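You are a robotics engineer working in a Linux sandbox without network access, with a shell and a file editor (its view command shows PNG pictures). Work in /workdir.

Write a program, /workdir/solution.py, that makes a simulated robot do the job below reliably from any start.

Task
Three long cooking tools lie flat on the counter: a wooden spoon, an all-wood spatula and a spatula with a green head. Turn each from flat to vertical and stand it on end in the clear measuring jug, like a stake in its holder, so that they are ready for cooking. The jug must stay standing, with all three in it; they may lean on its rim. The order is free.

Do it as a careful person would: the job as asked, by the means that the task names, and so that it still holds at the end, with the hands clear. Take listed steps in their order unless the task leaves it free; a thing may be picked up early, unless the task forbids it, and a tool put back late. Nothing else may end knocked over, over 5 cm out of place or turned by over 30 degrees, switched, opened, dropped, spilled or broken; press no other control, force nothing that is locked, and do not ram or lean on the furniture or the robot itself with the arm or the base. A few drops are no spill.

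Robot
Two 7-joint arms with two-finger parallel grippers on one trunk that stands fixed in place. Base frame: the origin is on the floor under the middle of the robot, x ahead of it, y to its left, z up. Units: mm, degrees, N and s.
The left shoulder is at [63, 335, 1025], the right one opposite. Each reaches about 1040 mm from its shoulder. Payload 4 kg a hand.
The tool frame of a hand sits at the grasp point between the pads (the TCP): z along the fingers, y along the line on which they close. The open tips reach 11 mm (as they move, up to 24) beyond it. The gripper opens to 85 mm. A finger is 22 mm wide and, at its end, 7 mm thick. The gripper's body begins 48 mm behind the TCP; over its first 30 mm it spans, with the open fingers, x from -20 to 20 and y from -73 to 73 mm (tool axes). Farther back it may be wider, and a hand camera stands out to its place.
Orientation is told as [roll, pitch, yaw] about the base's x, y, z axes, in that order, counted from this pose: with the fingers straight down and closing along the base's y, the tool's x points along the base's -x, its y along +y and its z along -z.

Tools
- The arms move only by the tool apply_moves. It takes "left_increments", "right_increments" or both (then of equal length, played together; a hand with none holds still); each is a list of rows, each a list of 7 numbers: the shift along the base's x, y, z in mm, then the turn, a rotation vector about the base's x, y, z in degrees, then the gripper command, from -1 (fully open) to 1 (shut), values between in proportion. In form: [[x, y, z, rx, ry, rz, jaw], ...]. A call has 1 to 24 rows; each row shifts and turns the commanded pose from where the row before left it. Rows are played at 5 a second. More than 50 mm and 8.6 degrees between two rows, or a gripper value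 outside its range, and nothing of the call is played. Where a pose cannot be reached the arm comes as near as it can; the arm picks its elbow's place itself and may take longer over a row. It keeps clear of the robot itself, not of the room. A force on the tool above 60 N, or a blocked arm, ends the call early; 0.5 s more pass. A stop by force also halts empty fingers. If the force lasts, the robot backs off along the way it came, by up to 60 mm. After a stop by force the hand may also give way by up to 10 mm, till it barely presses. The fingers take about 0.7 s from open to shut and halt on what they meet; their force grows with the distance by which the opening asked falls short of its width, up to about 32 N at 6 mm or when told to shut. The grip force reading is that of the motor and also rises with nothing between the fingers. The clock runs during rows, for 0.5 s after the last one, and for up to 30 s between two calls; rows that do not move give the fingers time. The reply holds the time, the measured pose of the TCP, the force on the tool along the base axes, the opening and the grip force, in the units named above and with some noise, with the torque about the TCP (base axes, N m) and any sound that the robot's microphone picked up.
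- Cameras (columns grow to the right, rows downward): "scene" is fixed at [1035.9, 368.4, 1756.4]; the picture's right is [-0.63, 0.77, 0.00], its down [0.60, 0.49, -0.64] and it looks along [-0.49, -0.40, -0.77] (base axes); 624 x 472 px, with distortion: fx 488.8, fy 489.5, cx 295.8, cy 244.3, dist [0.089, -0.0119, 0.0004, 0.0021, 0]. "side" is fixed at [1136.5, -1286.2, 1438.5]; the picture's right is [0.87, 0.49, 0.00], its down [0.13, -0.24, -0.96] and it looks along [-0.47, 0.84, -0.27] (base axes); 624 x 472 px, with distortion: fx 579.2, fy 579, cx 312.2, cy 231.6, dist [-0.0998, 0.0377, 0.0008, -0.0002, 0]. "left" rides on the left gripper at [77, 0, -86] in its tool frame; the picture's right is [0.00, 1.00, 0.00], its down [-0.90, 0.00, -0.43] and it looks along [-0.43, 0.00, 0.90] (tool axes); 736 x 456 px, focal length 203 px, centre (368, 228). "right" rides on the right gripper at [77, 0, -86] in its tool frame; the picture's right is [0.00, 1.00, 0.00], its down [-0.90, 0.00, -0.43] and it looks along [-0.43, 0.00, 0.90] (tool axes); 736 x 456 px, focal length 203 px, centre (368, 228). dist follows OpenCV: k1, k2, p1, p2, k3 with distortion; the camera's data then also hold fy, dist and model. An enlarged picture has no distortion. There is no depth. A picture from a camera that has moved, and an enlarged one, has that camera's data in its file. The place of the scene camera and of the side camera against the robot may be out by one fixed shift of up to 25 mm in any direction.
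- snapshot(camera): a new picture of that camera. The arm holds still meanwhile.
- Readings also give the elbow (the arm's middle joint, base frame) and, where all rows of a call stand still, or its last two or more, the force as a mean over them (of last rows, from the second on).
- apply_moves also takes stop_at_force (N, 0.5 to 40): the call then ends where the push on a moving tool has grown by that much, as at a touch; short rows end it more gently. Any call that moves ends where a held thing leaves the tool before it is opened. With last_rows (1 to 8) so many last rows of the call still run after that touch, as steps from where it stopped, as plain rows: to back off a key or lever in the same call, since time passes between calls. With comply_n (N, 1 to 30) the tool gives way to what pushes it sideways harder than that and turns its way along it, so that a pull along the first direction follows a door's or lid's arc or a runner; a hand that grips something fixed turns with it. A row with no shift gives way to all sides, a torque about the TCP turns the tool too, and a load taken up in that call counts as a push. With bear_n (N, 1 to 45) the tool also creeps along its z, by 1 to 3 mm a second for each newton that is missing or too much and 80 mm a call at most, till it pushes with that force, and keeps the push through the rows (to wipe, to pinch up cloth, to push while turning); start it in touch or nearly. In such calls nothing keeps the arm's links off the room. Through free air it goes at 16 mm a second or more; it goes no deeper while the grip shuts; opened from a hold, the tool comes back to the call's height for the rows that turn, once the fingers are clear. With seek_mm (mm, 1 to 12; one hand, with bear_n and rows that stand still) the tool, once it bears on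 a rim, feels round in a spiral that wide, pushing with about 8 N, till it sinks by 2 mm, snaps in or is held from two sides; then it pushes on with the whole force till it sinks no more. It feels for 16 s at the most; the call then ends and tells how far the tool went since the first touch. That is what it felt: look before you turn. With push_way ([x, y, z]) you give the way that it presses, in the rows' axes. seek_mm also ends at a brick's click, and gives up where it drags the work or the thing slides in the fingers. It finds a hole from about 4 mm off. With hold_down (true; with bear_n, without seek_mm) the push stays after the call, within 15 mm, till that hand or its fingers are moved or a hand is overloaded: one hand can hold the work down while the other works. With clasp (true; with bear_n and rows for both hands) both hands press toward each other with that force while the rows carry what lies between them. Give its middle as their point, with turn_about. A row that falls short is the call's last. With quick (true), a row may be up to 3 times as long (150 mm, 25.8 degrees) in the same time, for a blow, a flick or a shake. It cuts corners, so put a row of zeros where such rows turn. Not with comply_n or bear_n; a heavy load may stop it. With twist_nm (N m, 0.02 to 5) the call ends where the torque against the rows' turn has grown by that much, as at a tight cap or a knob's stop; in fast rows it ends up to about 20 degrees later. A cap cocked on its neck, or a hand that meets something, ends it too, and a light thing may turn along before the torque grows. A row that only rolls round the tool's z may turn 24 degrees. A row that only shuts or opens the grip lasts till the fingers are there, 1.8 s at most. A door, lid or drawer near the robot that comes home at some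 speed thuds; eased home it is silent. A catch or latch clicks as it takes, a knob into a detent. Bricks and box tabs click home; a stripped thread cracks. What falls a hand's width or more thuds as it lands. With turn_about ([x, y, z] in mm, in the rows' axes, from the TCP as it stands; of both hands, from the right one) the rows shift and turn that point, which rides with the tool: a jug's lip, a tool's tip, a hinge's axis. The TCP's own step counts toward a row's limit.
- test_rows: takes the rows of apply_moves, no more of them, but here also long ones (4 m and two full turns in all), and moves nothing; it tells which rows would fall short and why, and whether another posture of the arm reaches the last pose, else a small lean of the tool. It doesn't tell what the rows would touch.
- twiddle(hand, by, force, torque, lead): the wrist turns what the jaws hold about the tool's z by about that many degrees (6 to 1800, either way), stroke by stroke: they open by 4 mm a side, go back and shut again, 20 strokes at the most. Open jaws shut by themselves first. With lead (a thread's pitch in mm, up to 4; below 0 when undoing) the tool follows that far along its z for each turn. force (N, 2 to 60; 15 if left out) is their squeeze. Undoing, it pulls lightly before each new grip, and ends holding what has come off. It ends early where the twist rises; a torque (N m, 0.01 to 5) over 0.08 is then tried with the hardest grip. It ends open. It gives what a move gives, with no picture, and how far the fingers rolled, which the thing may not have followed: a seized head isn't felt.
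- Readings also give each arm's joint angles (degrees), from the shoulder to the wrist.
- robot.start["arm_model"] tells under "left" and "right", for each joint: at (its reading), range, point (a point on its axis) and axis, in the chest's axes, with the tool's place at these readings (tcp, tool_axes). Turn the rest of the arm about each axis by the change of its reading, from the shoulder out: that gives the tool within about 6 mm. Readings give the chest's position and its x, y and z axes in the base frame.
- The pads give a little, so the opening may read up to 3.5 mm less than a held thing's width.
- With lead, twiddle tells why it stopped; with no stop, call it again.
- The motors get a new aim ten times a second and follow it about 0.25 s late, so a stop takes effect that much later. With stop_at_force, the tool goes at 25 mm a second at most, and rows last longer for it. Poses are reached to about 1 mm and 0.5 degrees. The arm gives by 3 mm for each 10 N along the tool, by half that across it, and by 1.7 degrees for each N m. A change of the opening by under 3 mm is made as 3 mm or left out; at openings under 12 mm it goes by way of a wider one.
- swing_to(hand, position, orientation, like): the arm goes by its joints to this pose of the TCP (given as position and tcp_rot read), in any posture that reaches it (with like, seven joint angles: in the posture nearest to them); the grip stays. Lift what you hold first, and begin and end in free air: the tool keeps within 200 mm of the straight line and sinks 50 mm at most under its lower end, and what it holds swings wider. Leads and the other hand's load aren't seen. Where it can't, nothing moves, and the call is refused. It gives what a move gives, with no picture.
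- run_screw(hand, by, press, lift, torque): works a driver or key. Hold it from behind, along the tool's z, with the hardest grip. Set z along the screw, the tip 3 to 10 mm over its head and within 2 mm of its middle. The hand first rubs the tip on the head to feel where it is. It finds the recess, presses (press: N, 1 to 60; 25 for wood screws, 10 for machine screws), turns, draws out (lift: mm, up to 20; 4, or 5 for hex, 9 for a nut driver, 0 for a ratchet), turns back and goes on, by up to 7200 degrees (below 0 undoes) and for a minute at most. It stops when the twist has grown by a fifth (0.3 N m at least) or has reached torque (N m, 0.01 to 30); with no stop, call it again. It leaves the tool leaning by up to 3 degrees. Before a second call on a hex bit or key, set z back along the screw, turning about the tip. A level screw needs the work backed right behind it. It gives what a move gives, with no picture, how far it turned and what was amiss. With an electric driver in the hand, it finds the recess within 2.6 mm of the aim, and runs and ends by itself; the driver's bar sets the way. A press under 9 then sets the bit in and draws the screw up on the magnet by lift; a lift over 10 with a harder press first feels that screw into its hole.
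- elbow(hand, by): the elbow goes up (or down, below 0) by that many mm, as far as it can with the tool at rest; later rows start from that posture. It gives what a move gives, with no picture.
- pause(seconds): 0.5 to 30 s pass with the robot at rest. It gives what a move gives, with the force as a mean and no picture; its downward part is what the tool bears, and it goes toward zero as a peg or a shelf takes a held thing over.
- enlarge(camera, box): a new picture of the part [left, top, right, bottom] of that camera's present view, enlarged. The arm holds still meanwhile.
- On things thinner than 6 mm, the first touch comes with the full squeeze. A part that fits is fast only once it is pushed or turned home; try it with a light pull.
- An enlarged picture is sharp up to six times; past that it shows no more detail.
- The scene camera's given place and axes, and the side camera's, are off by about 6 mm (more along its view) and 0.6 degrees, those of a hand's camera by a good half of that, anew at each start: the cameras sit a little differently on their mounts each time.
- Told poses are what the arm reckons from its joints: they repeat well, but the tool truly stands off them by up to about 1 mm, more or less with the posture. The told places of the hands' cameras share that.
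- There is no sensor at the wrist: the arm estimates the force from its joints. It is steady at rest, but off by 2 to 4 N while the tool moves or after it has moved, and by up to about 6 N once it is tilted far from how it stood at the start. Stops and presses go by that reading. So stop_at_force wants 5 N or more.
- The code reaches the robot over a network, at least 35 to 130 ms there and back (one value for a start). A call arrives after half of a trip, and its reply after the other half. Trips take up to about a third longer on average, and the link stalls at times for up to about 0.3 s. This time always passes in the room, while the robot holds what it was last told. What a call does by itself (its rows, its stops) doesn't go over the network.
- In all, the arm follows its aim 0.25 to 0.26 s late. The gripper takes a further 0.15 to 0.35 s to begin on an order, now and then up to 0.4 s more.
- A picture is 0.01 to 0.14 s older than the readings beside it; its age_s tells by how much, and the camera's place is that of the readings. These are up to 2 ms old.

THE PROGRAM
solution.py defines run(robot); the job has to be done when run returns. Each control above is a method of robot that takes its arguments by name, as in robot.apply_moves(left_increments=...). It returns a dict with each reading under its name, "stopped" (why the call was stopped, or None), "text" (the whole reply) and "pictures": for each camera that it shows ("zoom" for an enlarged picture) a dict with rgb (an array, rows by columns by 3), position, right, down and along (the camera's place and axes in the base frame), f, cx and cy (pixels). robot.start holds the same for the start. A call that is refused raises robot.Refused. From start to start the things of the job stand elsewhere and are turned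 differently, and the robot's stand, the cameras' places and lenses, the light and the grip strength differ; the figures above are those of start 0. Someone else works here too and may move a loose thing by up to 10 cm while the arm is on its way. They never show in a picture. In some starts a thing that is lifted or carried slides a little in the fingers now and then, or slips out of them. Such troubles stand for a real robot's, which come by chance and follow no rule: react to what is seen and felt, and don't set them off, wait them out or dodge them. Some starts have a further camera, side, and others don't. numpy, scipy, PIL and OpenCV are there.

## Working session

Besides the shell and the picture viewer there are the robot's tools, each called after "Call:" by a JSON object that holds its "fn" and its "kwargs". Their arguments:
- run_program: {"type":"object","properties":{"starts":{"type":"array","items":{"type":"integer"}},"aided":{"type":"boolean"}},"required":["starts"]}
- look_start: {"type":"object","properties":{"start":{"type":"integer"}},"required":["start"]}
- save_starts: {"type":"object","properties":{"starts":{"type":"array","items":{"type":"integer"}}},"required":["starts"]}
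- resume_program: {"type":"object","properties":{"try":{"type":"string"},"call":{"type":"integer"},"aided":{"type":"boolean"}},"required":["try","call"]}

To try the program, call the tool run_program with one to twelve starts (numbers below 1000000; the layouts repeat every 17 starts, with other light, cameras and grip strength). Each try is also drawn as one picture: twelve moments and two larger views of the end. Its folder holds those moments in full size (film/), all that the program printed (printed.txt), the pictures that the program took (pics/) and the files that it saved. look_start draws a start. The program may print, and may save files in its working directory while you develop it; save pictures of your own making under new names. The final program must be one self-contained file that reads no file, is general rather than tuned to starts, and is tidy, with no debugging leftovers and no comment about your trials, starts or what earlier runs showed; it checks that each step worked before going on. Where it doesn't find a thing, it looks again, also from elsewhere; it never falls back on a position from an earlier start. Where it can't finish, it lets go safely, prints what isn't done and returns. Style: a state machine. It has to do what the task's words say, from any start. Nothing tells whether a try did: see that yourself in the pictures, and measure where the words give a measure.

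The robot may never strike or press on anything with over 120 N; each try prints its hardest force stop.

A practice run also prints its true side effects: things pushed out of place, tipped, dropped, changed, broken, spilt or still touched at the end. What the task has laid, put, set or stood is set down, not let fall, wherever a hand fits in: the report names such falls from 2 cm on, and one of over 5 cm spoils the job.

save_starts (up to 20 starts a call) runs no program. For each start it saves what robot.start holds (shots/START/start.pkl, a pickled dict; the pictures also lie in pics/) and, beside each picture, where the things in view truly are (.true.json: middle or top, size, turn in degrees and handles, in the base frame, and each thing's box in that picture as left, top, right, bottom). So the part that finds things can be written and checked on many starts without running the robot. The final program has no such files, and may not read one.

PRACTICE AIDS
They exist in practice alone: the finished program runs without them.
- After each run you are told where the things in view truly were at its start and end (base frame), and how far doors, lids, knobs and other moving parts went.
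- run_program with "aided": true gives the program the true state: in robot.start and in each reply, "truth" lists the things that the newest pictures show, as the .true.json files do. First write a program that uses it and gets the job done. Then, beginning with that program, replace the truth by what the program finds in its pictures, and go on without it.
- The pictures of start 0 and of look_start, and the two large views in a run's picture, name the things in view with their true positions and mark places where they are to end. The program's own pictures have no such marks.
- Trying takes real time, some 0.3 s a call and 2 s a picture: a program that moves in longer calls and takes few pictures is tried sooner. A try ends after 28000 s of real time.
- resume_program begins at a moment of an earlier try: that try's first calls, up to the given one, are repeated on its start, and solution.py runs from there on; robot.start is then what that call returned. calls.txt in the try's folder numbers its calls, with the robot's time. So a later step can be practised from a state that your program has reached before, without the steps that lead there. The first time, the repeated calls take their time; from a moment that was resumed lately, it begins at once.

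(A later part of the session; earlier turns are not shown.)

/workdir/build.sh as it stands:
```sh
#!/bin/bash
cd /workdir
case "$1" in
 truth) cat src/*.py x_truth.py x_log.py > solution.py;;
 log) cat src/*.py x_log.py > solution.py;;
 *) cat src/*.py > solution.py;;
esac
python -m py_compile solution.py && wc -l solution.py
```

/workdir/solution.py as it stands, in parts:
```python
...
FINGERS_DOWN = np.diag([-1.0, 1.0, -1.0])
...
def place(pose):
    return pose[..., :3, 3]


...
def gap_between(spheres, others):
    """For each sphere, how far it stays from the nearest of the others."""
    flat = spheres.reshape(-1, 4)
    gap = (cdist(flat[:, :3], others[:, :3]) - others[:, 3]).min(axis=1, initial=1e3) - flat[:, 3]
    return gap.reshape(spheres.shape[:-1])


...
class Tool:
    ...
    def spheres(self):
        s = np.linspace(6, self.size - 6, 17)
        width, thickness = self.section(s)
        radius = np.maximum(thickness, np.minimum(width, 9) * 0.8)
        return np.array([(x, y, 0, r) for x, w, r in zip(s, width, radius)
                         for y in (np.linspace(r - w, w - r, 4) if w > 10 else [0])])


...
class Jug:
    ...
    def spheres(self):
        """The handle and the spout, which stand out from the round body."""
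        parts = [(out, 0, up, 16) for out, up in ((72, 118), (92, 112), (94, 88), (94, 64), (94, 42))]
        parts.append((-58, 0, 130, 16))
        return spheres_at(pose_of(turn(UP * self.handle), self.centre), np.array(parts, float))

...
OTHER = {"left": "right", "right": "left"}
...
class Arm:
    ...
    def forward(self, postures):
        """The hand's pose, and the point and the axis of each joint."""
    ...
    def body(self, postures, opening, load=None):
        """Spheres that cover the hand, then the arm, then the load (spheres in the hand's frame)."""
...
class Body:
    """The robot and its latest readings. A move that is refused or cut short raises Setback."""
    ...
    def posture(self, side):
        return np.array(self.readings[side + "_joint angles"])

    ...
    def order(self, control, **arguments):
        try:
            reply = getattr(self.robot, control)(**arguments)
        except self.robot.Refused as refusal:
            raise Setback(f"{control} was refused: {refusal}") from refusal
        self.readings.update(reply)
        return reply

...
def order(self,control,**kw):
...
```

Call:
{"fn": "run_program", "kwargs": {"starts": [0,1,2,6,7,9,12,15], "aided": true}}

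```text
start 0: the program ran to its end; ended at 555 s after 308 calls; force stops 0; side effects: none; picture: runs/007_start0/film.png
truly, at the start (base frame, mm): wooden spoon middle [702.0, -208.0, 923.0], turned -176.0 degrees; measuring jug top [712.0, 219.0, 919.0], turned -155.0 degrees; wooden spatula middle [792.0, -60.0, 921.0], turned 0.0 degrees; silicone spatula middle [792.0, 50.0, 921.0], turned 0.0 degrees; oven knob middle [505.0, -615.0, 837.0], turned to 0.0 degrees (shut 0.0, open 270.0); front left burner knob middle [505.0, -465.0, 837.0], turned to 0.0 degrees (shut 0.0, open 180.0); rear left burner knob middle [505.0, -385.0, 837.0], turned to 0.0 degrees (shut 0.0, open 180.0); burner grate middle [666.0, -518.0, 931.0], turned -9.0 degrees; measuring jug middle [699.0, 213.0, 987.0], turned -155.0 degrees; front right burner knob middle [505.0, -815.0, 837.0], turned to 0.0 degrees (shut 0.0, open 180.0)
truly, at the end (base frame, mm): wooden spoon middle [689.0, 267.0, 1064.0], turned -73.0 degrees; measuring jug top [711.0, 220.0, 919.0], turned -155.0 degrees; wooden spatula middle [685.0, 176.0, 1066.0], turned 61.0 degrees; silicone spatula middle [763.0, 236.0, 1048.0], turned -162.0 degrees; measuring jug middle [698.0, 214.0, 987.0], turned -155.0 degrees
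truly, parts that move: oven knob turns from 0 (shut) to 270 (open) degrees: 0 at the start, 0 to 0 on the way, 0 at the end; front left burner knob turns from 0 (shut) to 180 (open) degrees: 0 at the start, 0 to 0 on the way, 0 at the end; rear left burner knob turns from 0 (shut) to 180 (open) degrees: 0 at the start, 0 to 0 on the way, 0 at the end; front right burner knob turns from 0 (shut) to 180 (open) degrees: 0 at the start, 0 to 0 on the way, 0 at the end; utensil drawer slides from 0 (shut) to 360 (open) mm: 0 at the start, 0 to 0 on the way, 0 at the end
green spatula left a=20 g=240 facing=15 lean=15 cost=0.1 
wooden spatula right a=20 g=251 facing=60 lean=-120 cost=0.2 
wooden spoon right a=-20 g=242 facing=30 lean=120 cost=2.2 
Setback in carry: swing_to was refused: it found no way there; nothing moved
wooden spoon right a=-20 g=242 facing=30 lean=120 cost=2.2 
Setback in carry: swing_to was refused: it found no way there; nothing moved
wooden spoon right a=-20 g=242 facing=30 lean=120 cost=2.2 
Setback in carry: swing_to was refused: it found no way there; nothing moved
wooden spoon right a=-20 g=242 facing=30 lean=120 cost=2.2 
Setback in carry: swing_to was refused: it found no way there; nothing moved
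wooden spoon right a=-20 g=242 facing=30 lean=120 cost=2.2 
Setback in carry: swing_to was refused: it found no way there; nothing moved
wooden spoon right a=-20 g=242 facing=30 lean=120 cost=2.2 
Setback in carry: swing_to was refused: it found no way there; nothing moved
wooden spoon right a=-20 g=242 facing=30 lean=120 cost=2.2 
All three tools stand in the jug.
t 555.0

start 1: the program ran to its end; ended at 580 s after 324 calls; force stops 0; side effects: wooden spoon is still touched; picture: runs/007_start1/film.png
truly, at the start (base frame, mm): wooden spoon middle [628.0, -252.0, 923.0], turned 10.0 degrees; measuring jug top [615.0, 143.0, 919.0], turned 21.0 degrees; wooden spatula middle [612.0, -111.0, 921.0], turned 170.0 degrees; silicone spatula middle [587.0, 0.0, 921.0], turned 0.0 degrees; measuring jug middle [629.0, 148.0, 987.0], turned 21.0 degrees
truly, at the end (base frame, mm): wooden spoon middle [628.0, -251.0, 923.0], turned 10.0 degrees; measuring jug top [615.0, 143.0, 919.0], turned 21.0 degrees; wooden spatula middle [602.0, 93.0, 1065.0], turned 73.0 degrees; silicone spatula middle [658.0, 167.0, 1049.0], turned -150.0 degrees; rear left burner knob middle [405.0, -435.0, 837.0], turned to 0.0 degrees (shut 0.0, open 180.0); burner grate middle [566.0, -568.0, 931.0], turned -9.0 degrees; canola oil bottle middle [835.0, -197.0, 1041.0], turned 12.0 degrees; olive oil bottle middle [824.0, -125.0, 1041.0], turned 12.0 degrees; utensil drawer middle [662.0, -9.0, 753.0], slid to 0.0 (shut 0.0, open 360.0); burner grate middle [800.0, -542.0, 931.0], turned -9.0 degrees; oil pourer middle [835.0, -197.0, 1189.0], turned 12.0 degrees; oil pourer middle [824.0, -125.0, 1189.0], turned 12.0 degrees; measuring jug middle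 [629.0, 148.0, 987.0], turned 21.0 degrees
truly, parts that move: utensil drawer slides from 0 (shut) to 360 (open) mm: 0 at the start, 0 to 0 on the way, 0 at the end; rear left burner knob turns from 0 (shut) to 180 (open) degrees: 0 at the start, 0 to 0 on the way, 0 at the end; front left burner knob turns from 0 (shut) to 180 (open) degrees: 0 at the start, 0 to 0 on the way, 0 at the end; oven knob turns from 0 (shut) to 270 (open) degrees: 0 at the start, 0 to 0 on the way, 0 at the end
green spatula right a=20 g=240 facing=15 lean=15 cost=0.1 
Setback in carry: swing_to was refused: it found no way there; nothing moved
green spatula right a=20 g=240 facing=15 lean=15 cost=0.1 
wooden spatula right a=-10 g=216 facing=75 lean=-105 cost=1.9 
Setback in carry: the tool slipped out of the fingers
wooden spatula right a=-10 g=216 facing=75 lean=-105 cost=1.9 
Setback in carry: swing_to was refused: it found no way there; nothing moved
wooden spatula right a=-10 g=216 facing=75 lean=-105 cost=1.9 
Setback in carry: the tool slipped out of the fingers
wooden spatula right a=-10 g=216 facing=75 lean=-105 cost=1.9 
Setback in carry: swing_to was refused: it found no way there; nothing moved
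wooden spatula right a=-10 g=216 facing=75 lean=-105 cost=1.9 
wooden spoon right a=10 g=254 facing=60 lean=150 cost=1.6 
Setback in grasp: the tool slipped out of the fingers
wooden spoon right a=-0 g=250 facing=45 lean=135 cost=1.4 
Setback in grasp: the tool slipped out of the fingers
wooden spoon right a=-0 g=250 facing=45 lean=135 cost=1.4 
Setback in grasp: the tool slipped out of the fingers
wooden spoon right a=-0 g=250 facing=45 lean=135 cost=1.4 
Setback in grasp: the tool slipped out of the fingers
Not standing in the jug: wooden spoon
t 580.3

start 2: the program ran to its end; ended at 434 s after 222 calls; force stops 0; side effects: none; picture: runs/007_start2/film.png
truly, at the start (base frame, mm): wooden spoon middle [710.0, -200.0, 923.0], turned 0.0 degrees; measuring jug top [820.0, 160.0, 919.0], turned 0.0 degrees; wooden spatula middle [690.0, -116.0, 921.0], turned 176.0 degrees; silicone spatula middle [663.0, 127.0, 921.0], turned 76.0 degrees; oven knob middle [455.0, -615.0, 837.0], turned to 0.0 degrees (shut 0.0, open 270.0); front left burner knob middle [455.0, -465.0, 837.0], turned to 0.0 degrees (shut 0.0, open 180.0); burner grate middle [616.0, -518.0, 931.0], turned -9.0 degrees; measuring jug middle [835.0, 160.0, 987.0], turned 0.0 degrees; rear left burner knob middle [455.0, -385.0, 837.0], turned to 0.0 degrees (shut 0.0, open 180.0)
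truly, at the end (base frame, mm): wooden spoon middle [781.0, 196.0, 1064.0], turned -51.0 degrees; measuring jug top [819.0, 160.0, 919.0], turned 0.0 degrees; wooden spatula middle [794.0, 115.0, 1066.0], turned 58.0 degrees; silicone spatula middle [869.0, 161.0, 1049.0], turned 180.0 degrees
truly, parts that move: oven knob turns from 0 (shut) to 270 (open) degrees: 0 at the start, 0 to 0 on the way, 0 at the end; front left burner knob turns from 0 (shut) to 180 (open) degrees: 0 at the start, 0 to 0 on the way, 0 at the end; rear left burner knob turns from 0 (shut) to 180 (open) degrees: 0 at the start, 0 to 0 on the way, 0 at the end; utensil drawer slides from 0 (shut) to 360 (open) mm: 0 at the start, 0 to 0 on the way, 0 at the end
green spatula left a=-10 g=228 facing=0 lean=0 cost=2.7 
Setback in carry: swing_to was refused: it found no way there; nothing moved
green spatula left a=-10 g=228 facing=0 lean=0 cost=2.7 
Setback in carry: swing_to was refused: it found no way there; nothing moved
green spatula left a=-10 g=228 facing=0 lean=0 cost=2.7 
wooden spatula right a=-20 g=235 facing=60 lean=-120 cost=5.5 
Setback in release: the hand fell short of its goal
wooden spoon right a=20 g=258 facing=45 lean=135 cost=0.8 
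Setback in grasp: the tool slipped out of the fingers
wooden spoon right a=20 g=258 facing=45 lean=135 cost=1.0 
All three tools stand in the jug.
t 433.8

start 6: the program ran to its end; ended at 277 s after 158 calls; force stops 0; side effects: none; picture: runs/007_start6/film.png
truly, at the start (base frame, mm): wooden spoon middle [761.0, -197.0, 923.0], turned 168.0 degrees; measuring jug top [665.0, 189.0, 919.0], turned 32.0 degrees; wooden spatula middle [716.0, -60.0, 921.0], turned 0.0 degrees; silicone spatula middle [735.0, 41.0, 921.0], turned -4.0 degrees; measuring jug middle [677.0, 197.0, 987.0], turned 32.0 degrees; rear left burner knob middle [505.0, -385.0, 837.0], turned to 0.0 degrees (shut 0.0, open 180.0)
truly, at the end (base frame, mm): wooden spoon middle [656.0, 240.0, 1064.0], turned -88.0 degrees; measuring jug top [665.0, 189.0, 919.0], turned 32.0 degrees; wooden spatula middle [625.0, 149.0, 1065.0], turned 46.0 degrees; silicone spatula middle [714.0, 191.0, 1049.0], turned 179.0 degrees; measuring jug middle [677.0, 197.0, 987.0], turned 32.0 degrees
truly, parts that move: rear left burner knob turns from 0 (shut) to 180 (open) degrees: 0 at the start, 0 to 0 on the way, 0 at the end; utensil drawer slides from 0 (shut) to 360 (open) mm: 0 at the start, 0 to 0 on the way, 0 at the end; front left burner knob turns from 0 (shut) to 180 (open) degrees: 0 at the start, 0 to 0 on the way, 0 at the end
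green spatula left a=30 g=244 facing=0 lean=0 cost=0.2 
wooden spatula right a=10 g=247 facing=45 lean=-135 cost=0.1 
wooden spoon right a=-28 g=239 facing=15 lean=105 cost=4.7 
Setback in carry: the tool slipped out of the fingers
wooden spoon right a=-28 g=239 facing=15 lean=105 cost=5.0 
All three tools stand in the jug.
t 276.8

start 7: the program ran to its end; ended at 604 s after 317 calls; force stops 0; side effects: none; picture: runs/007_start7/film.png
truly, at the start (base frame, mm): wooden spoon middle [636.0, -220.0, 923.0], turned 0.0 degrees; measuring jug top [617.0, 126.0, 919.0], turned 76.0 degrees; wooden spatula middle [636.0, -110.0, 921.0], turned 0.0 degrees; silicone spatula middle [636.0, 0.0, 921.0], turned 0.0 degrees; measuring jug middle [620.0, 140.0, 987.0], turned 76.0 degrees; rear left burner knob middle [455.0, -435.0, 837.0], turned to 0.0 degrees (shut 0.0, open 180.0); front left burner knob middle [455.0, -515.0, 837.0], turned to 0.0 degrees (shut 0.0, open 180.0)
truly, at the end (base frame, mm): wooden spoon middle [601.0, 66.0, 1062.0], turned 70.0 degrees; measuring jug top [617.0, 126.0, 919.0], turned 77.0 degrees; wooden spatula middle [567.0, 140.0, 1066.0], turned -13.0 degrees; silicone spatula middle [660.0, 150.0, 1050.0], turned -149.0 degrees; measuring jug middle [620.0, 140.0, 987.0], turned 77.0 degrees; oil pourer middle [873.0, -125.0, 1189.0], turned 12.0 degrees; oil pourer middle [884.0, -197.0, 1189.0], turned 12.0 degrees
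truly, parts that move: rear left burner knob turns from 0 (shut) to 180 (open) degrees: 0 at the start, 0 to 0 on the way, 0 at the end; front left burner knob turns from 0 (shut) to 180 (open) degrees: 0 at the start, 0 to 0 on the way, 0 at the end; utensil drawer slides from 0 (shut) to 360 (open) mm: 0 at the start, 0 to 0 on the way, 0 at the end; oven knob turns from 0 (shut) to 270 (open) degrees: 0 at the start, 0 to 0 on the way, 0 at the end
green spatula left a=20 g=240 facing=0 lean=0 cost=0.1 
Setback in carry: swing_to was refused: it found no way there; nothing moved
green spatula left a=20 g=240 facing=0 lean=0 cost=0.1 
Setback in carry: swing_to was refused: it found no way there; nothing moved
green spatula left a=20 g=240 facing=0 lean=0 cost=0.1 
Setback in carry: swing_to was refused: it found no way there; nothing moved
green spatula left a=20 g=240 facing=0 lean=0 cost=0.1 
Setback in carry: swing_to was refused: it found no way there; nothing moved
green spatula left a=20 g=240 facing=0 lean=0 cost=0.1 
Setback in carry: swing_to was refused: it found no way there; nothing moved
green spatula left a=20 g=240 facing=0 lean=0 cost=0.1 
Setback in carry: swing_to was refused: it found no way there; nothing moved
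green spatula right a=20 g=240 facing=30 lean=30 cost=0.1 
wooden spatula right a=20 g=251 facing=-15 lean=165 cost=0.2 
wooden spoon right a=10 g=254 facing=44 lean=-90 cost=0.7 
All three tools stand in the jug.
t 604.2

start 9: the program ran to its end; ended at 711 s after 360 calls; force stops 0; side effects: none; picture: runs/007_start9/film.png
truly, at the start (base frame, mm): wooden spoon middle [753.0, -120.0, 923.0], turned 0.0 degrees; measuring jug top [741.0, 289.0, 919.0], turned 51.0 degrees; wooden spatula middle [714.0, -27.0, 921.0], turned 175.0 degrees; silicone spatula middle [753.0, 100.0, 921.0], turned 0.0 degrees; measuring jug middle [750.0, 300.0, 987.0], turned 51.0 degrees; rear left burner knob middle [455.0, -335.0, 837.0], turned to 0.0 degrees (shut 0.0, open 180.0)
truly, at the end (base frame, mm): wooden spoon middle [705.0, 244.0, 1052.0], turned 48.0 degrees; measuring jug top [741.0, 289.0, 919.0], turned 51.0 degrees; wooden spatula middle [713.0, -25.0, 921.0], turned 174.0 degrees; silicone spatula middle [788.0, 301.0, 1049.0], turned -167.0 degrees; utensil drawer middle [712.0, 91.0, 753.0], slid to 0.0 (shut 0.0, open 360.0); olive oil bottle middle [990.0, -25.0, 1041.0], turned 12.0 degrees; measuring jug middle [750.0, 300.0, 987.0], turned 51.0 degrees; canola oil bottle middle [1001.0, -97.0, 1041.0], turned 12.0 degrees; oil pourer middle [990.0, -25.0, 1189.0], turned 12.0 degrees; oil pourer middle [1001.0, -97.0, 1189.0], turned 12.0 degrees; rear left burner knob middle [455.0, -335.0, 837.0], turned to 0.0 degrees (shut 0.0, open 180.0); paper towel holder middle [1055.0, 132.0, 1081.0], turned 0.0 degrees; paper towel roll middle [1057.0, 131.0, 1068.0], turned 0.0 degrees
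truly, parts that move: rear left burner knob turns from 0 (shut) to 180 (open) degrees: 0 at the start, 0 to 0 on the way, 0 at the end; utensil drawer slides from 0 (shut) to 360 (open) mm: 0 at the start, 0 to 0 on the way, 0 at the end; front left burner knob turns from 0 (shut) to 180 (open) degrees: 0 at the start, 0 to 0 on the way, 0 at the end
green spatula left a=20 g=240 facing=15 lean=15 cost=0.1 
Setback in carry: swing_to was refused: it found no way there; nothing moved
green spatula left a=20 g=240 facing=15 lean=15 cost=0.1 
Setback in carry: swing_to was refused: it found no way there; nothing moved
green spatula left a=20 g=240 facing=15 lean=15 cost=2.7 
Setback in carry: swing_to was refused: it found no way there; nothing moved
green spatula left a=20 g=240 facing=15 lean=15 cost=2.9 
Setback in carry: swing_to was refused: it found no way there; nothing moved
green spatula left a=20 g=240 facing=15 lean=15 cost=2.8 
Setback in carry: the tool slipped out of the fingers
green spatula left a=20 g=240 facing=15 lean=15 cost=3.1 
Setback in carry: swing_to was refused: it found no way there; nothing moved
green spatula left a=20 g=240 facing=15 lean=15 cost=3.2 
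Setback in carry: swing_to was refused: it found no way there; nothing moved
green spatula left a=20 g=240 facing=15 lean=15 cost=3.2 
Setback in carry: swing_to was refused: it found no way there; nothing moved
green spatula left a=20 g=240 facing=15 lean=15 cost=3.2 
wooden spoon right a=10 g=254 facing=45 lean=-135 cost=0.5 
wooden spatula left a=-10 g=106 facing=-180 lean=-95 cost=7.0 TURN
Setback in carry: the tool slipped out of the fingers
Not standing in the jug: wooden spatula
t 711.2

start 12: the program ran to its end; ended at 546 s after 280 calls; force stops 0; side effects: scraper is still touched; picture: runs/007_start12/film.png
truly, at the start (base frame, mm): wooden spoon middle [672.0, -149.0, 923.0], turned -176.0 degrees; measuring jug top [607.0, 198.0, 919.0], turned 113.0 degrees; wooden spatula middle [633.0, -60.0, 921.0], turned 0.0 degrees; silicone spatula middle [633.0, 50.0, 921.0], turned 0.0 degrees; oven knob middle [455.0, -615.0, 837.0], turned to 0.0 degrees (shut 0.0, open 270.0); front left burner knob middle [455.0, -465.0, 837.0], turned to 0.0 degrees (shut 0.0, open 180.0); measuring jug middle [601.0, 211.0, 987.0], turned 113.0 degrees; burner grate middle [616.0, -518.0, 931.0], turned -9.0 degrees; rear left burner knob middle [455.0, -385.0, 837.0], turned to 0.0 degrees (shut 0.0, open 180.0); front right burner knob middle [455.0, -815.0, 837.0], turned to 0.0 degrees (shut 0.0, open 180.0); burner grate middle [616.0, -842.0, 931.0], turned -14.0 degrees; rear right burner knob middle [455.0, -895.0, 837.0], turned to 0.0 degrees (shut 0.0, open 180.0)
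truly, at the end (base frame, mm): wooden spoon middle [672.0, -149.0, 923.0], turned -176.0 degrees; measuring jug top [607.0, 198.0, 919.0], turned 113.0 degrees; wooden spatula middle [633.0, -60.0, 921.0], turned 0.0 degrees; silicone spatula middle [686.0, 11.0, 1106.0], turned 24.0 degrees; measuring jug middle [601.0, 211.0, 987.0], turned 113.0 degrees; oil pourer middle [870.0, -75.0, 1189.0], turned 12.0 degrees; olive oil bottle middle [870.0, -75.0, 1041.0], turned 12.0 degrees; oil pourer middle [881.0, -147.0, 1189.0], turned 12.0 degrees; canola oil bottle middle [881.0, -147.0, 1041.0], turned 12.0 degrees; paper towel roll middle [937.0, 81.0, 1068.0], turned 0.0 degrees; paper towel holder middle [935.0, 82.0, 1081.0], turned 0.0 degrees; utensil drawer middle [712.0, 41.0, 753.0], slid to 0.0 (shut 0.0, open 360.0)
truly, parts that move: oven knob turns from 0 (shut) to 270 (open) degrees: 0 at the start, 0 to 0 on the way, 0 at the end; front left burner knob turns from 0 (shut) to 180 (open) degrees: 0 at the start, 0 to 0 on the way, 0 at the end; rear left burner knob turns from 0 (shut) to 180 (open) degrees: 0 at the start, 0 to 0 on the way, 0 at the end; front right burner knob turns from 0 (shut) to 180 (open) degrees: 0 at the start, 0 to 0 on the way, 0 at the end; rear right burner knob turns from 0 (shut) to 180 (open) degrees: 0 at the start, 0 to 0 on the way, 0 at the end; utensil drawer slides from 0 (shut) to 360 (open) mm: 0 at the start, 0 to 0 on the way, 0 at the end
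green spatula left a=20 g=240 facing=0 lean=0 cost=0.1 
Setback in carry: swing_to was refused: it found no way there; nothing moved
green spatula left a=20 g=240 facing=0 lean=0 cost=0.1 
Setback in carry: swing_to was refused: it found no way there; nothing moved
green spatula left a=20 g=240 facing=0 lean=0 cost=0.1 
Setback in carry: swing_to was refused: it found no way there; nothing moved
green spatula left a=20 g=240 facing=0 lean=0 cost=0.1 
Setback in carry: swing_to was refused: it found no way there; nothing moved
green spatula left a=20 g=240 facing=0 lean=0 cost=0.1 
Setback in carry: swing_to was refused: it found no way there; nothing moved
green spatula left a=20 g=240 facing=0 lean=0 cost=0.1 
Setback in carry: swing_to was refused: it found no way there; nothing moved
green spatula left a=20 g=240 facing=0 lean=0 cost=0.1 
Setback in carry: swing_to was refused: it found no way there; nothing moved
green spatula left a=20 g=240 facing=0 lean=0 cost=0.1 
Setback in carry: swing_to was refused: it found no way there; nothing moved
green spatula left a=20 g=240 facing=0 lean=0 cost=0.1 
Setback in carry: swing_to was refused: it found no way there; nothing moved
Not standing in the jug: green spatula, wooden spatula, wooden spoon
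t 546.3

start 15: the program ran to its end; ended at 689 s after 383 calls; force stops 0; side effects: scraper is still touched; picture: runs/007_start15/film.png
truly, at the start (base frame, mm): wooden spoon middle [644.0, -260.0, 923.0], turned -173.0 degrees; measuring jug top [721.0, 149.0, 919.0], turned -4.0 degrees; wooden spatula middle [673.0, -136.0, 921.0], turned -179.0 degrees; silicone spatula middle [642.0, 1.0, 921.0], turned -161.0 degrees; measuring jug middle [736.0, 148.0, 987.0], turned -4.0 degrees
truly, at the end (base frame, mm): wooden spoon middle [674.0, 124.0, 1064.0], turned 29.0 degrees; measuring jug top [721.0, 149.0, 919.0], turned -4.0 degrees; wooden spatula middle [766.0, 173.0, 1063.0], turned -147.0 degrees; silicone spatula middle [737.0, -165.0, 1139.0], turned 94.0 degrees; oil pourer middle [902.0, -197.0, 1189.0], turned 12.0 degrees; oil pourer middle [891.0, -125.0, 1189.0], turned 12.0 degrees; canola oil bottle middle [902.0, -197.0, 1041.0], turned 12.0 degrees; olive oil bottle middle [891.0, -125.0, 1041.0], turned 12.0 degrees; paper towel roll middle [958.0, 31.0, 1068.0], turned 0.0 degrees; paper towel holder middle [956.0, 32.0, 1081.0], turned 0.0 degrees; burner grate middle [850.0, -542.0, 931.0], turned -9.0 degrees
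truly, parts that move: utensil drawer slides from 0 (shut) to 360 (open) mm: 0 at the start, 0 to 0 on the way, 0 at the end; rear left burner knob turns from 0 (shut) to 180 (open) degrees: 0 at the start, 0 to 0 on the way, 0 at the end; front left burner knob turns from 0 (shut) to 180 (open) degrees: 0 at the start, 0 to 0 on the way, 0 at the end
wooden spatula right a=-20 g=235 facing=30 lean=30 cost=4.5 
Setback in carry: swing_to was refused: it found no way there; nothing moved
wooden spatula right a=-20 g=235 facing=30 lean=30 cost=4.5 
wooden spoon right a=-10 g=246 facing=30 lean=-150 cost=1.5 
Setback in carry: swing_to was refused: it found no way there; nothing moved
wooden spoon right a=-10 g=246 facing=30 lean=-150 cost=1.5 
green spatula right a=-10 g=121 facing=-180 lean=-71 cost=1.5 TURN
green spatula right a=20 g=240 facing=75 lean=-105 cost=19.1 
Setback in carry: swing_to was refused: it found no way there; nothing moved
green spatula right a=20 g=240 facing=75 lean=-105 cost=19.1 
Setback in carry: swing_to was refused: it found no way there; nothing moved
green spatula right a=20 g=240 facing=75 lean=-105 cost=19.1 
Setback in carry: swing_to was refused: it found no way there; nothing moved
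green spatula right a=20 g=240 facing=75 lean=-105 cost=16.4 
Setback in carry: swing_to was refused: it found no way there; nothing moved
green spatula right a=20 g=240 facing=75 lean=-105 cost=16.4 
Setback in carry: swing_to was refused: it found no way there; nothing moved
green spatula right a=20 g=240 facing=75 lean=-105 cost=16.4 
Setback in carry: swing_to was refused: it found no way there; nothing moved
green spatula right a=20 g=240 facing=75 lean=-105 cost=16.4 
Setback in carry: swing_to was refused: it found no way there; nothing moved
Not standing in the jug: green spatula
t 688.5
```

```bash
cd /workdir; sed -n 1,48p runs/007_start12/trace.txt | cut -c1-170; grep -n -i -B2 -A1 refus runs/007_start12/calls.txt | head -20 | cut -c1-300; head -12 runs/007_start12/calls.txt | cut -c1-200
```

```text
SURVEY 0.0
      swing_to left 3.7 [ 377.  177. 1208.] [35.  0.  6. 77.  3. 95. 94.] off 2.0 F [-2.2, -0.5, -1.1] w 85.3  
      swing_to left 7.3 [ 423.  174. 1231.] [34.  1.  6. 74.  6. 90. 36.] off 4.0 F [-2.1, -0.3, -1.0] w 85.3  
      swing_to left 10.9 [ 466.  173. 1260.] [ 34.   1.   6.  71.   9.  84. -21.] off 6.0 F [-3.9, 0.0, 0.6] w 85.3  
      swing_to right 14.1 [ 382. -459. 1168.] [-29.   2. -10.  82.   4.  92. -96.] off 11.0 F [-0.2, -1.4, -0.1] w 85.3  
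      swing_to right 16.5 [ 447. -325. 1227.] [ -1.   3.  -7.  72.   6.  93. -62.] off 5.0 F [-0.1, -0.9, -1.5] w 85.3  
      swing_to right 19.1 [ 467. -152. 1260.] [ 22.   4. -10.  69.  12.  85. -26.] off 10.0 F [0.6, -0.2, -0.6] w 85.3  
      pic 0 {'camera': 'left', 'box': [247, 0, 600, 273]}
      pic 1 {'camera': 'right', 'box': [120, 0, 475, 272]}
      pic 2 {'camera': 'scene'}
CHOOSE 19.1
   green spatula left a=20 g=240 facing=0 lean=0 cost=0.1 
APPROACH 19.1
      swing_to right 22.3 [ 463. -170. 1314.] [ 54. -18.   9.  99.  42.  53. -41.] off 3.0 F [-0.2, -0.5, -1.4] w 85.3  
      swing_to right 24.7 [ 378.  -76. 1253.] [ 89. -39.  30. 129.  71.  19. -55.] off 4.0 F [-1.1, -1.8, -2.1] w 85.3  
      apply_moves left 26.3 [ 466.  173. 1260.] [ 34.   1.   6.  71.   9.  84. -21.] off 1 F [-2.7, 0.5, -0.7] w 40.1  
      swing_to left 29.7 [ 501.  128. 1190.] [33.  8.  1. 76. 12. 75. 30.] off 3.0 F [-4.8, -0.7, 0.1] w 40.1  
      swing_to left 33.1 [ 522.   88. 1113.] [34. 15. -1. 81. 14. 66. 83.] off 2.0 F [-2.0, -0.3, 0.8] w 40.1  
      swing_to left 36.5 [ 527.   50. 1032.] [ 35.  22.  -3.  85.  16.  58. 135.] off 1.0 F [-3.6, 1.7, 0.6] w 40.1  
GRASP 36.5
      pic 3 {'camera': 'left', 'box': [274, 86, 462, 312]}
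      apply_moves left 38.3 [526.  50. 987.] [ 36.  24.  -3.  91.  18.  50. 132.] off 2 F [-3.0, -0.4, -0.3] w 40.1  
      apply_moves left 40.3 [527.  50. 950.] [ 37.  26.  -1.  94.  18.  45. 131.] off 2 F [-3.2, -1.2, 0.6] w 40.1  
      apply_moves left 42.6 [526.  50. 940.] [ 37.  27.  -1.  95.  18.  43. 130.] off 9 F [-2.4, 0.6, 0.7] w 40.1 stopped in row 9 (left hand): the force on the tool chan
      apply_moves left 43.3 [526.  50. 942.] [ 37.  27.  -1.  95.  18.  44. 130.] off 1 F [0.1, -0.4, -1.3] w 40.1  
      pic 4 {'camera': 'left', 'box': [206, 145, 530, 368]}
      apply_moves left 44.8 [526.  50. 942.] [ 37.  27.  -1.  95.  18.  44. 130.] off 1 F [0.0, -0.3, -1.2] w 16.7  
CARRY 44.8
      apply_moves left 46.7 [ 526.   50. 1032.] [ 35.  22.  -4.  85.  16.  58. 135.] off 7 F [-3.3, 0.2, -1.6] w 18.0  
      swing_to left 50.0 [ 575.  -31. 1184.] [ 15.  19.  -9.  76. -32.  52. 129.] off 2.0 F [-3.4, 0.0, -0.8] w 18.0  
      swing_to left 53.0 [ 614. -130. 1292.] [ 24.  17. -13.  83. -60.  13. 113.] off 3.0 F [-4.8, -2.1, -1.4] w 18.0  
  SETBACK swing_to was refused: it found no way there; nothing moved
RECOVER 53.0
      apply_moves left 53.8 [ 615. -130. 1291.] [ 24.  17. -13.  83. -60.  13. 113.] off 1 F [-4.2, 0.0, -0.4] w 18.0  
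LAY_DOWN 53.8
      swing_to left 57.6 [ 594.  -89. 1163.] [ 30.  26.   2.  65. -26.  55. 100.] off 1.0 F [-2.9, -1.5, 1.7] w 18.0  
      swing_to left 59.4 [ 562.  -19. 1124.] [ 38.  21.  14.  75. -21.  58. 118.] off 3.0 F [-3.5, -1.3, -1.0] w 18.0  
      swing_to left 61.6 [ 526.   50. 1032.] [ 53.  22.  22.  86.   3.  57. 146.] off 4.0 F [-2.0, -0.7, -1.8] w 18.0  
      apply_moves left 63.4 [527.  49. 956.] [ 52.  26.  20.  94.   3.  44. 143.] off 6 F [-2.4, -1.1, -0.8] w 18.0  
      apply_moves left 66.5 [526.  48. 942.] [ 53.  28.  22.  95.   1.  42. 145.] off 10 F [-2.8, -1.5, 1.3] w 18.0 stopped in row 10 (left hand): the force on the tool c
      apply_moves left 67.8 [527.  49. 941.] [ 52.  28.  22.  95.   1.  42. 145.] off 1 F [-1.8, -1.3, 0.3] w 40.1  
      apply_moves left 69.2 [ 526.   49. 1032.] [ 52.  22.  21.  85.   3.  57. 145.] off 4 F [-4.6, -0.3, 0.2] w 40.1  
SURVEY 69.2
      swing_to left 72.8 [ 520.   84. 1107.] [43. 16. 13. 80.  6. 66. 89.] off 1.0 F [-3.9, -0.6, 0.2] w 40.1  
      swing_to left 76.3 [ 502.  126. 1186.] [35.  9.  6. 76.  7. 75. 34.] off 1.0 F [-0.5, 0.2, -1.4] w 40.1  
      swing_to left 79.9 [ 467.  173. 1259.] [ 36.   2.   9.  71.   9.  84. -21.] off 9.0 F [-1.4, -1.1, 0.4] w 40.1  
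      swing_to right 82.4 [ 472. -171. 1303.] [ 62. -18.  16.  99.  42.  53. -40.] off 2.0 F [0.2, -1.2, -0.8] w 85.3  
      swing_to right 84.7 [ 467. -153. 1260.] [ 37.   3.   6.  69.  10.  85. -24.] off 6.0 F [0.2, -1.0, -0.8] w 85.3  
1 3.7 s swing_to
2 7.3 s swing_to
3 10.9 s swing_to
4 14.1 s swing_to
5 16.5 s swing_to
6 19.1 s swing_to
7 19.2 s enlarge
8 19.3 s enlarge
9 19.4 s snapshot
10 22.3 s swing_to
11 24.7 s swing_to
12 26.3 s apply_moves
```

```bash
cd /workdir; for s in 1 2 6 9; do echo == $s; grep -B3 "SETBACK" runs/007_start$s/trace.txt | grep -v "^--" | grep -B3 -E "slipped|short" | cut -c1-200 | head -40; done
```

```text
== 1
      apply_moves right 184.9 [ 679. -122.  941.] [ 21.  46.   1.  58.   4.  68. -32.] off 1 F [0.0, -0.5, -1.2] w 12.4  
CARRY 184.9
      apply_moves right 186.1 [ 679. -122.  990.] [ 21.  44.   1.  52.   4.  76. -31.] off 7 F [-0.2, 0.0, -0.5] w 0.0 stopped in row 4 (right hand): the held thing left the tool; the commanded pose i
  SETBACK the tool slipped out of the fingers
--
      apply_moves right 291.8 [ 680. -127.  941.] [ 21.  45.   1.  58.   4.  68. -32.] off 1 F [1.1, -0.2, 0.0] w 12.4  
CARRY 291.8
      apply_moves right 293.2 [ 680. -126.  996.] [ 21.  44.   1.  51.   4.  76. -31.] off 7 F [0.2, -0.2, -0.8] w 0.0 stopped in row 5 (right hand): the held thing left the tool; the commanded pose i
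  SETBACK the tool slipped out of the fingers
--
      apply_moves right 445.5 [ 526. -270.  952.] [  43.   26.   51.  102.  -28.   54. -151.] off 1 F [0.5, 0.2, -0.6] w 40.0  
      pic 53 {'camera': 'right', 'box': [217, 89, 519, 401]}
      apply_moves right 447.1 [ 526. -270.  952.] [  42.   26.   51.  102.  -28.   54. -151.] off 1 F [0.4, 0.3, -0.3] w 0.0  
  SETBACK the tool slipped out of the fingers
      apply_moves right 490.8 [ 530. -267.  950.] [  38.   33.   50.   90.  -27.   70. -154.] off 1 F [0.6, 0.8, -0.1] w 40.0  
      pic 58 {'camera': 'right', 'box': [227, 92, 507, 456]}
      apply_moves right 492.2 [ 530. -267.  950.] [  38.   33.   50.   90.  -27.   70. -154.] off 1 F [0.8, 0.0, -0.4] w 0.0  
  SETBACK the tool slipped out of the fingers
      apply_moves right 534.6 [ 529. -268.  950.] [  38.   33.   49.   91.  -26.   69. -153.] off 1 F [0.4, -0.1, -0.6] w 40.0  
      pic 63 {'camera': 'right', 'box': [229, 93, 509, 456]}
      apply_moves right 536.2 [ 529. -268.  950.] [  38.   33.   49.   91.  -26.   69. -153.] off 1 F [0.3, -0.3, -0.7] w 0.0  
  SETBACK the tool slipped out of the fingers
      apply_moves right 578.7 [ 528. -267.  951.] [  39.   33.   50.   91.  -27.   69. -154.] off 1 F [0.6, -0.8, -0.1] w 40.0  
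      pic 68 {'camera': 'right', 'box': [229, 95, 507, 456]}
      apply_moves right 580.3 [ 528. -267.  951.] [  39.   33.   50.   91.  -26.   68. -154.] off 1 F [1.3, -1.1, 1.0] w 0.0  
  SETBACK the tool slipped out of the fingers
== 2
RELEASE 268.1
      apply_moves right 269.4 [ 776.   86. 1148.] [ 16.  64.  -2.  68.  38. -81. -30.] off 1 F [-1.8, -1.9, -3.4] w 40.0  
      apply_moves right 271.1 [ 742.   29. 1118.] [ 12.  63.  -1.  80.  41. -92. -26.] off 5 F [-1.1, -2.9, -3.4] w 40.0  
  SETBACK the hand fell short of its goal
      apply_moves right 327.5 [ 600. -213.  949.] [ -3.  28. -26.  95.  27.  43. 146.] off 1 F [-0.8, -0.4, -1.9] w 40.0  
      pic 36 {'camera': 'right', 'box': [180, 96, 561, 371]}
      apply_moves right 329.1 [ 600. -213.  952.] [ -3.  28. -26.  95.  27.  43. 146.] off 1 F [-1.2, -1.5, 3.7] w 0.0  
  SETBACK the tool slipped out of the fingers
== 6
      apply_moves right 174.3 [ 849. -216.  943.] [ 13.  56.   2.  41.  11.  57. -28.] off 1 F [0.3, -0.8, 0.6] w 12.4  
CARRY 174.3
      apply_moves right 176.2 [ 848. -216. 1034.] [ 13.  57.   2.  24.  10.  74. -25.] off 7 F [-1.4, -1.7, 1.2] w 0.0 stopped in row 7 (right hand): the held thing left the tool; the commanded pose i
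  SETBACK the tool slipped out of the fingers
== 9
CARRY 326.8
      apply_moves left 328.8 [ 669.   21. 1032.] [ 30.  41.  -4.  52.  14.  70. 145.] off 7 F [1.3, -0.2, -0.1] w 18.1  
      swing_to left 329.4 [ 670.   21. 1032.] [ 30.  41.  -4.  52.  14.  70. 145.] off 34.0 F [1.3, -0.1, 0.2] w 0.0 stopped (left hand): the held thing left the tool; the commanded pose is now the me
  SETBACK the tool slipped out of the fingers
--
      apply_moves left 710.1 [672. -23. 941.] [ 32.  54.   2.  40.   3.  77. -27.] off 1 F [0.9, 1.1, 0.5] w 11.1  
CARRY 710.1
      apply_moves left 711.2 [672. -23. 991.] [ 32.  54.   2.  31.   3.  85. -26.] off 7 F [0.4, 0.9, 0.8] w 0.0 stopped in row 4 (left hand): the held thing left the tool; the commanded pose is now t
  SETBACK the tool slipped out of the fingers
```

```bash
cd /workdir; cat > logs.py <<'E'
import pickle,cv2,numpy as np,sys
def load(run):
    L=pickle.load(open(f'/workdir/runs/{run}/log.pkl','rb'))
    return L
def pic(e):
    p=dict(e['picture']); p['rgb']=cv2.imdecode(p.pop('png'),1); return p
def sheet(ims,out,cols=3,w=660):
    ims=[cv2.resize(i,(w,int(w*456/736)),interpolation=cv2.INTER_AREA) for i in ims]
    while len(ims)%cols: ims.append(ims[0]*0)
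    cv2.imwrite(out,np.vstack([np.hstack(ims[i:i+cols]) for i in range(0,len(ims),cols)])[...,::-1])
if __name__=='__main__':
    ims=[]
    for a in sys.argv[1:]:
        run,ns=a.split(':'); L=load(run)
        for n in map(int,ns.split(',')):
            im=pic(L[n])['rgb'].copy(); cv2.putText(im,f"{run} #{n} {L[n]['state']} {L[n]['caller']}",(5,20),0,.6,(255,255,0),1); ims.append(im)
    sheet(ims,'/tmp/s.png')
E
python logs.py 007_start1:49,50,52,53 007_start2:35,36; ls runs/007_start1/film
```

```text
00_0s.png
01_38s.png
02_60s.png
03_93s.png
04_135s.png
05_171s.png
06_225s.png
07_269s.png
08_366s.png
09_467s.png
10_511s.png
11_580s.png
```

View /tmp/s.png

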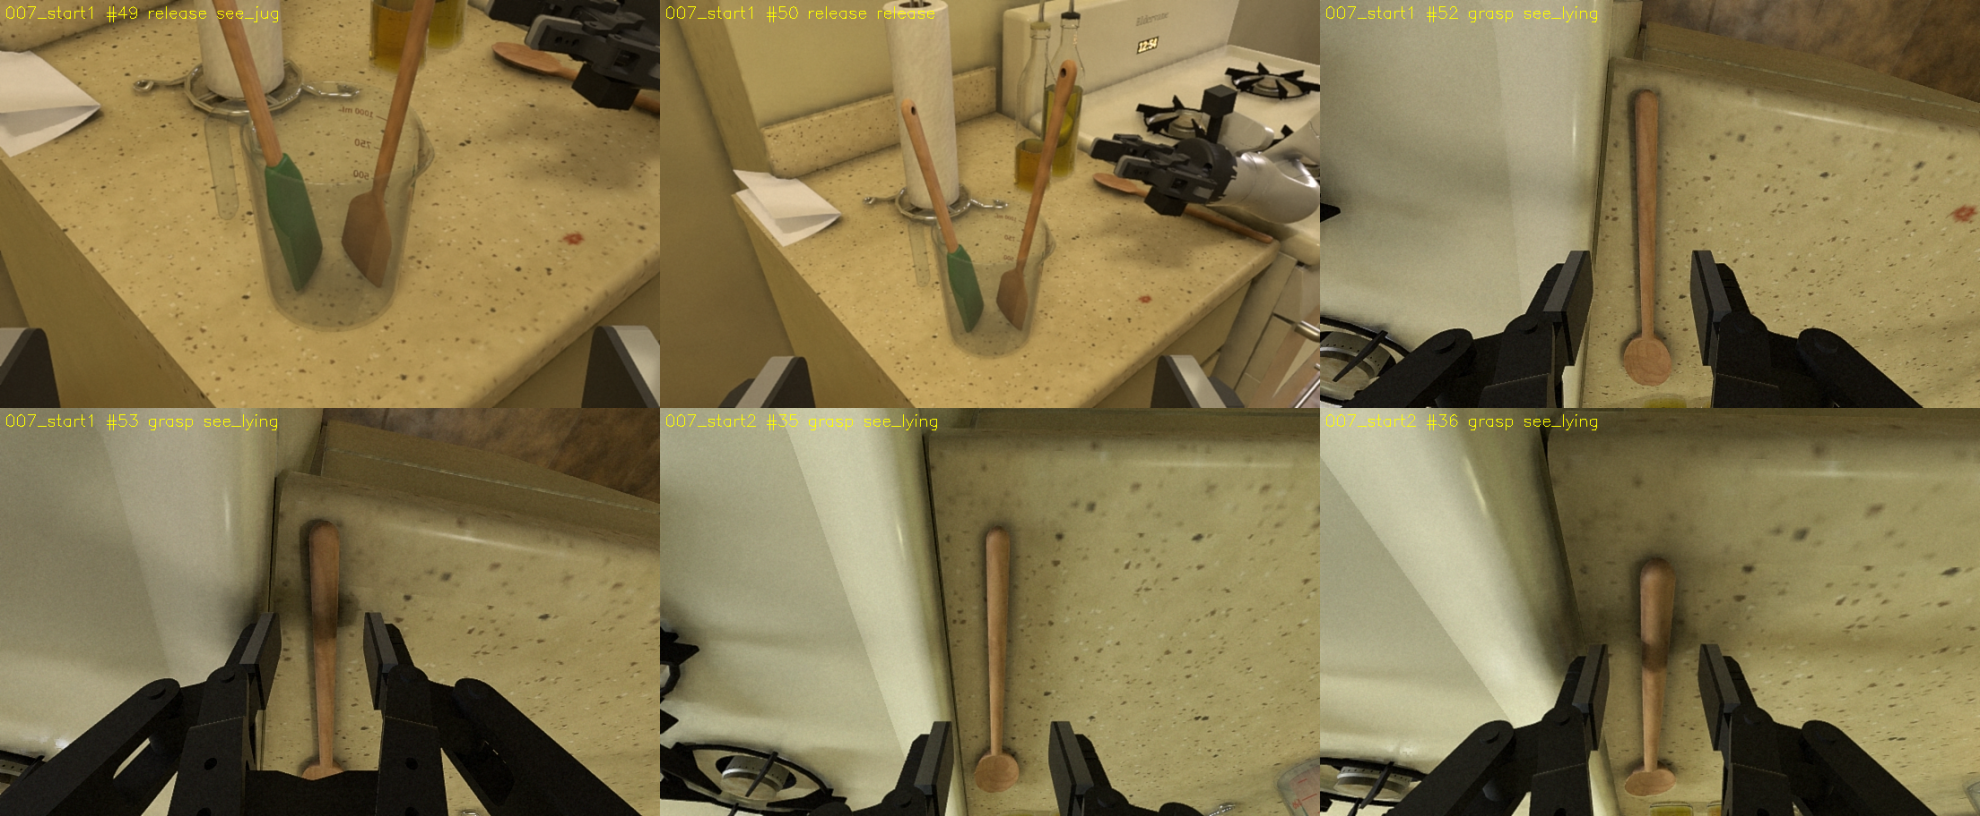

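```bash
cd /workdir; cat > x_probe.py <<'E'

def follow(self, side, postures):
    arm=self.arms[side]
    def swing(q,like=True):
        pose=arm.forward(q[None])[0][0]
        angles = Rotation.from_matrix(pose[:3, :3] @ FINGERS_DOWN).as_euler("xyz", degrees=True)
        try:
            self.order("swing_to", hand=side, position=place(pose).tolist(), orientation=angles.tolist(), **({'like':q.tolist()} if like else {}))
            return True
        except Setback as e:
            d=gap_between(arm.body(np.linspace(self.posture(side),q,8),40),self.spheres(OTHER[side])).min()
            P=place(arm.forward(np.linspace(self.posture(side),q,8))[0])
            print('REFUSED',side,self.posture(side),'->',q,'other',round(d),'z',P[:,2],'p',P[-1]); return False
    for end in postures:
        legs = int(np.abs(end - self.posture(side)).max() / 60) + 1
        for q in np.linspace(self.posture(side), end, legs + 1)[1:]:
            if not swing(q):
                q0=self.posture(side); n=0
                for qq in np.linspace(q0,q,5)[1:]:
                    if swing(qq): print('   ok',qq,'got',self.posture(side))
                raise SystemExit
Body.follow=follow
_run=run
def run(robot):
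    try: _run(robot)
    except SystemExit: pass
E
./build.sh truth; cat x_probe.py >> solution.py
```

```text
1022 solution.py
```

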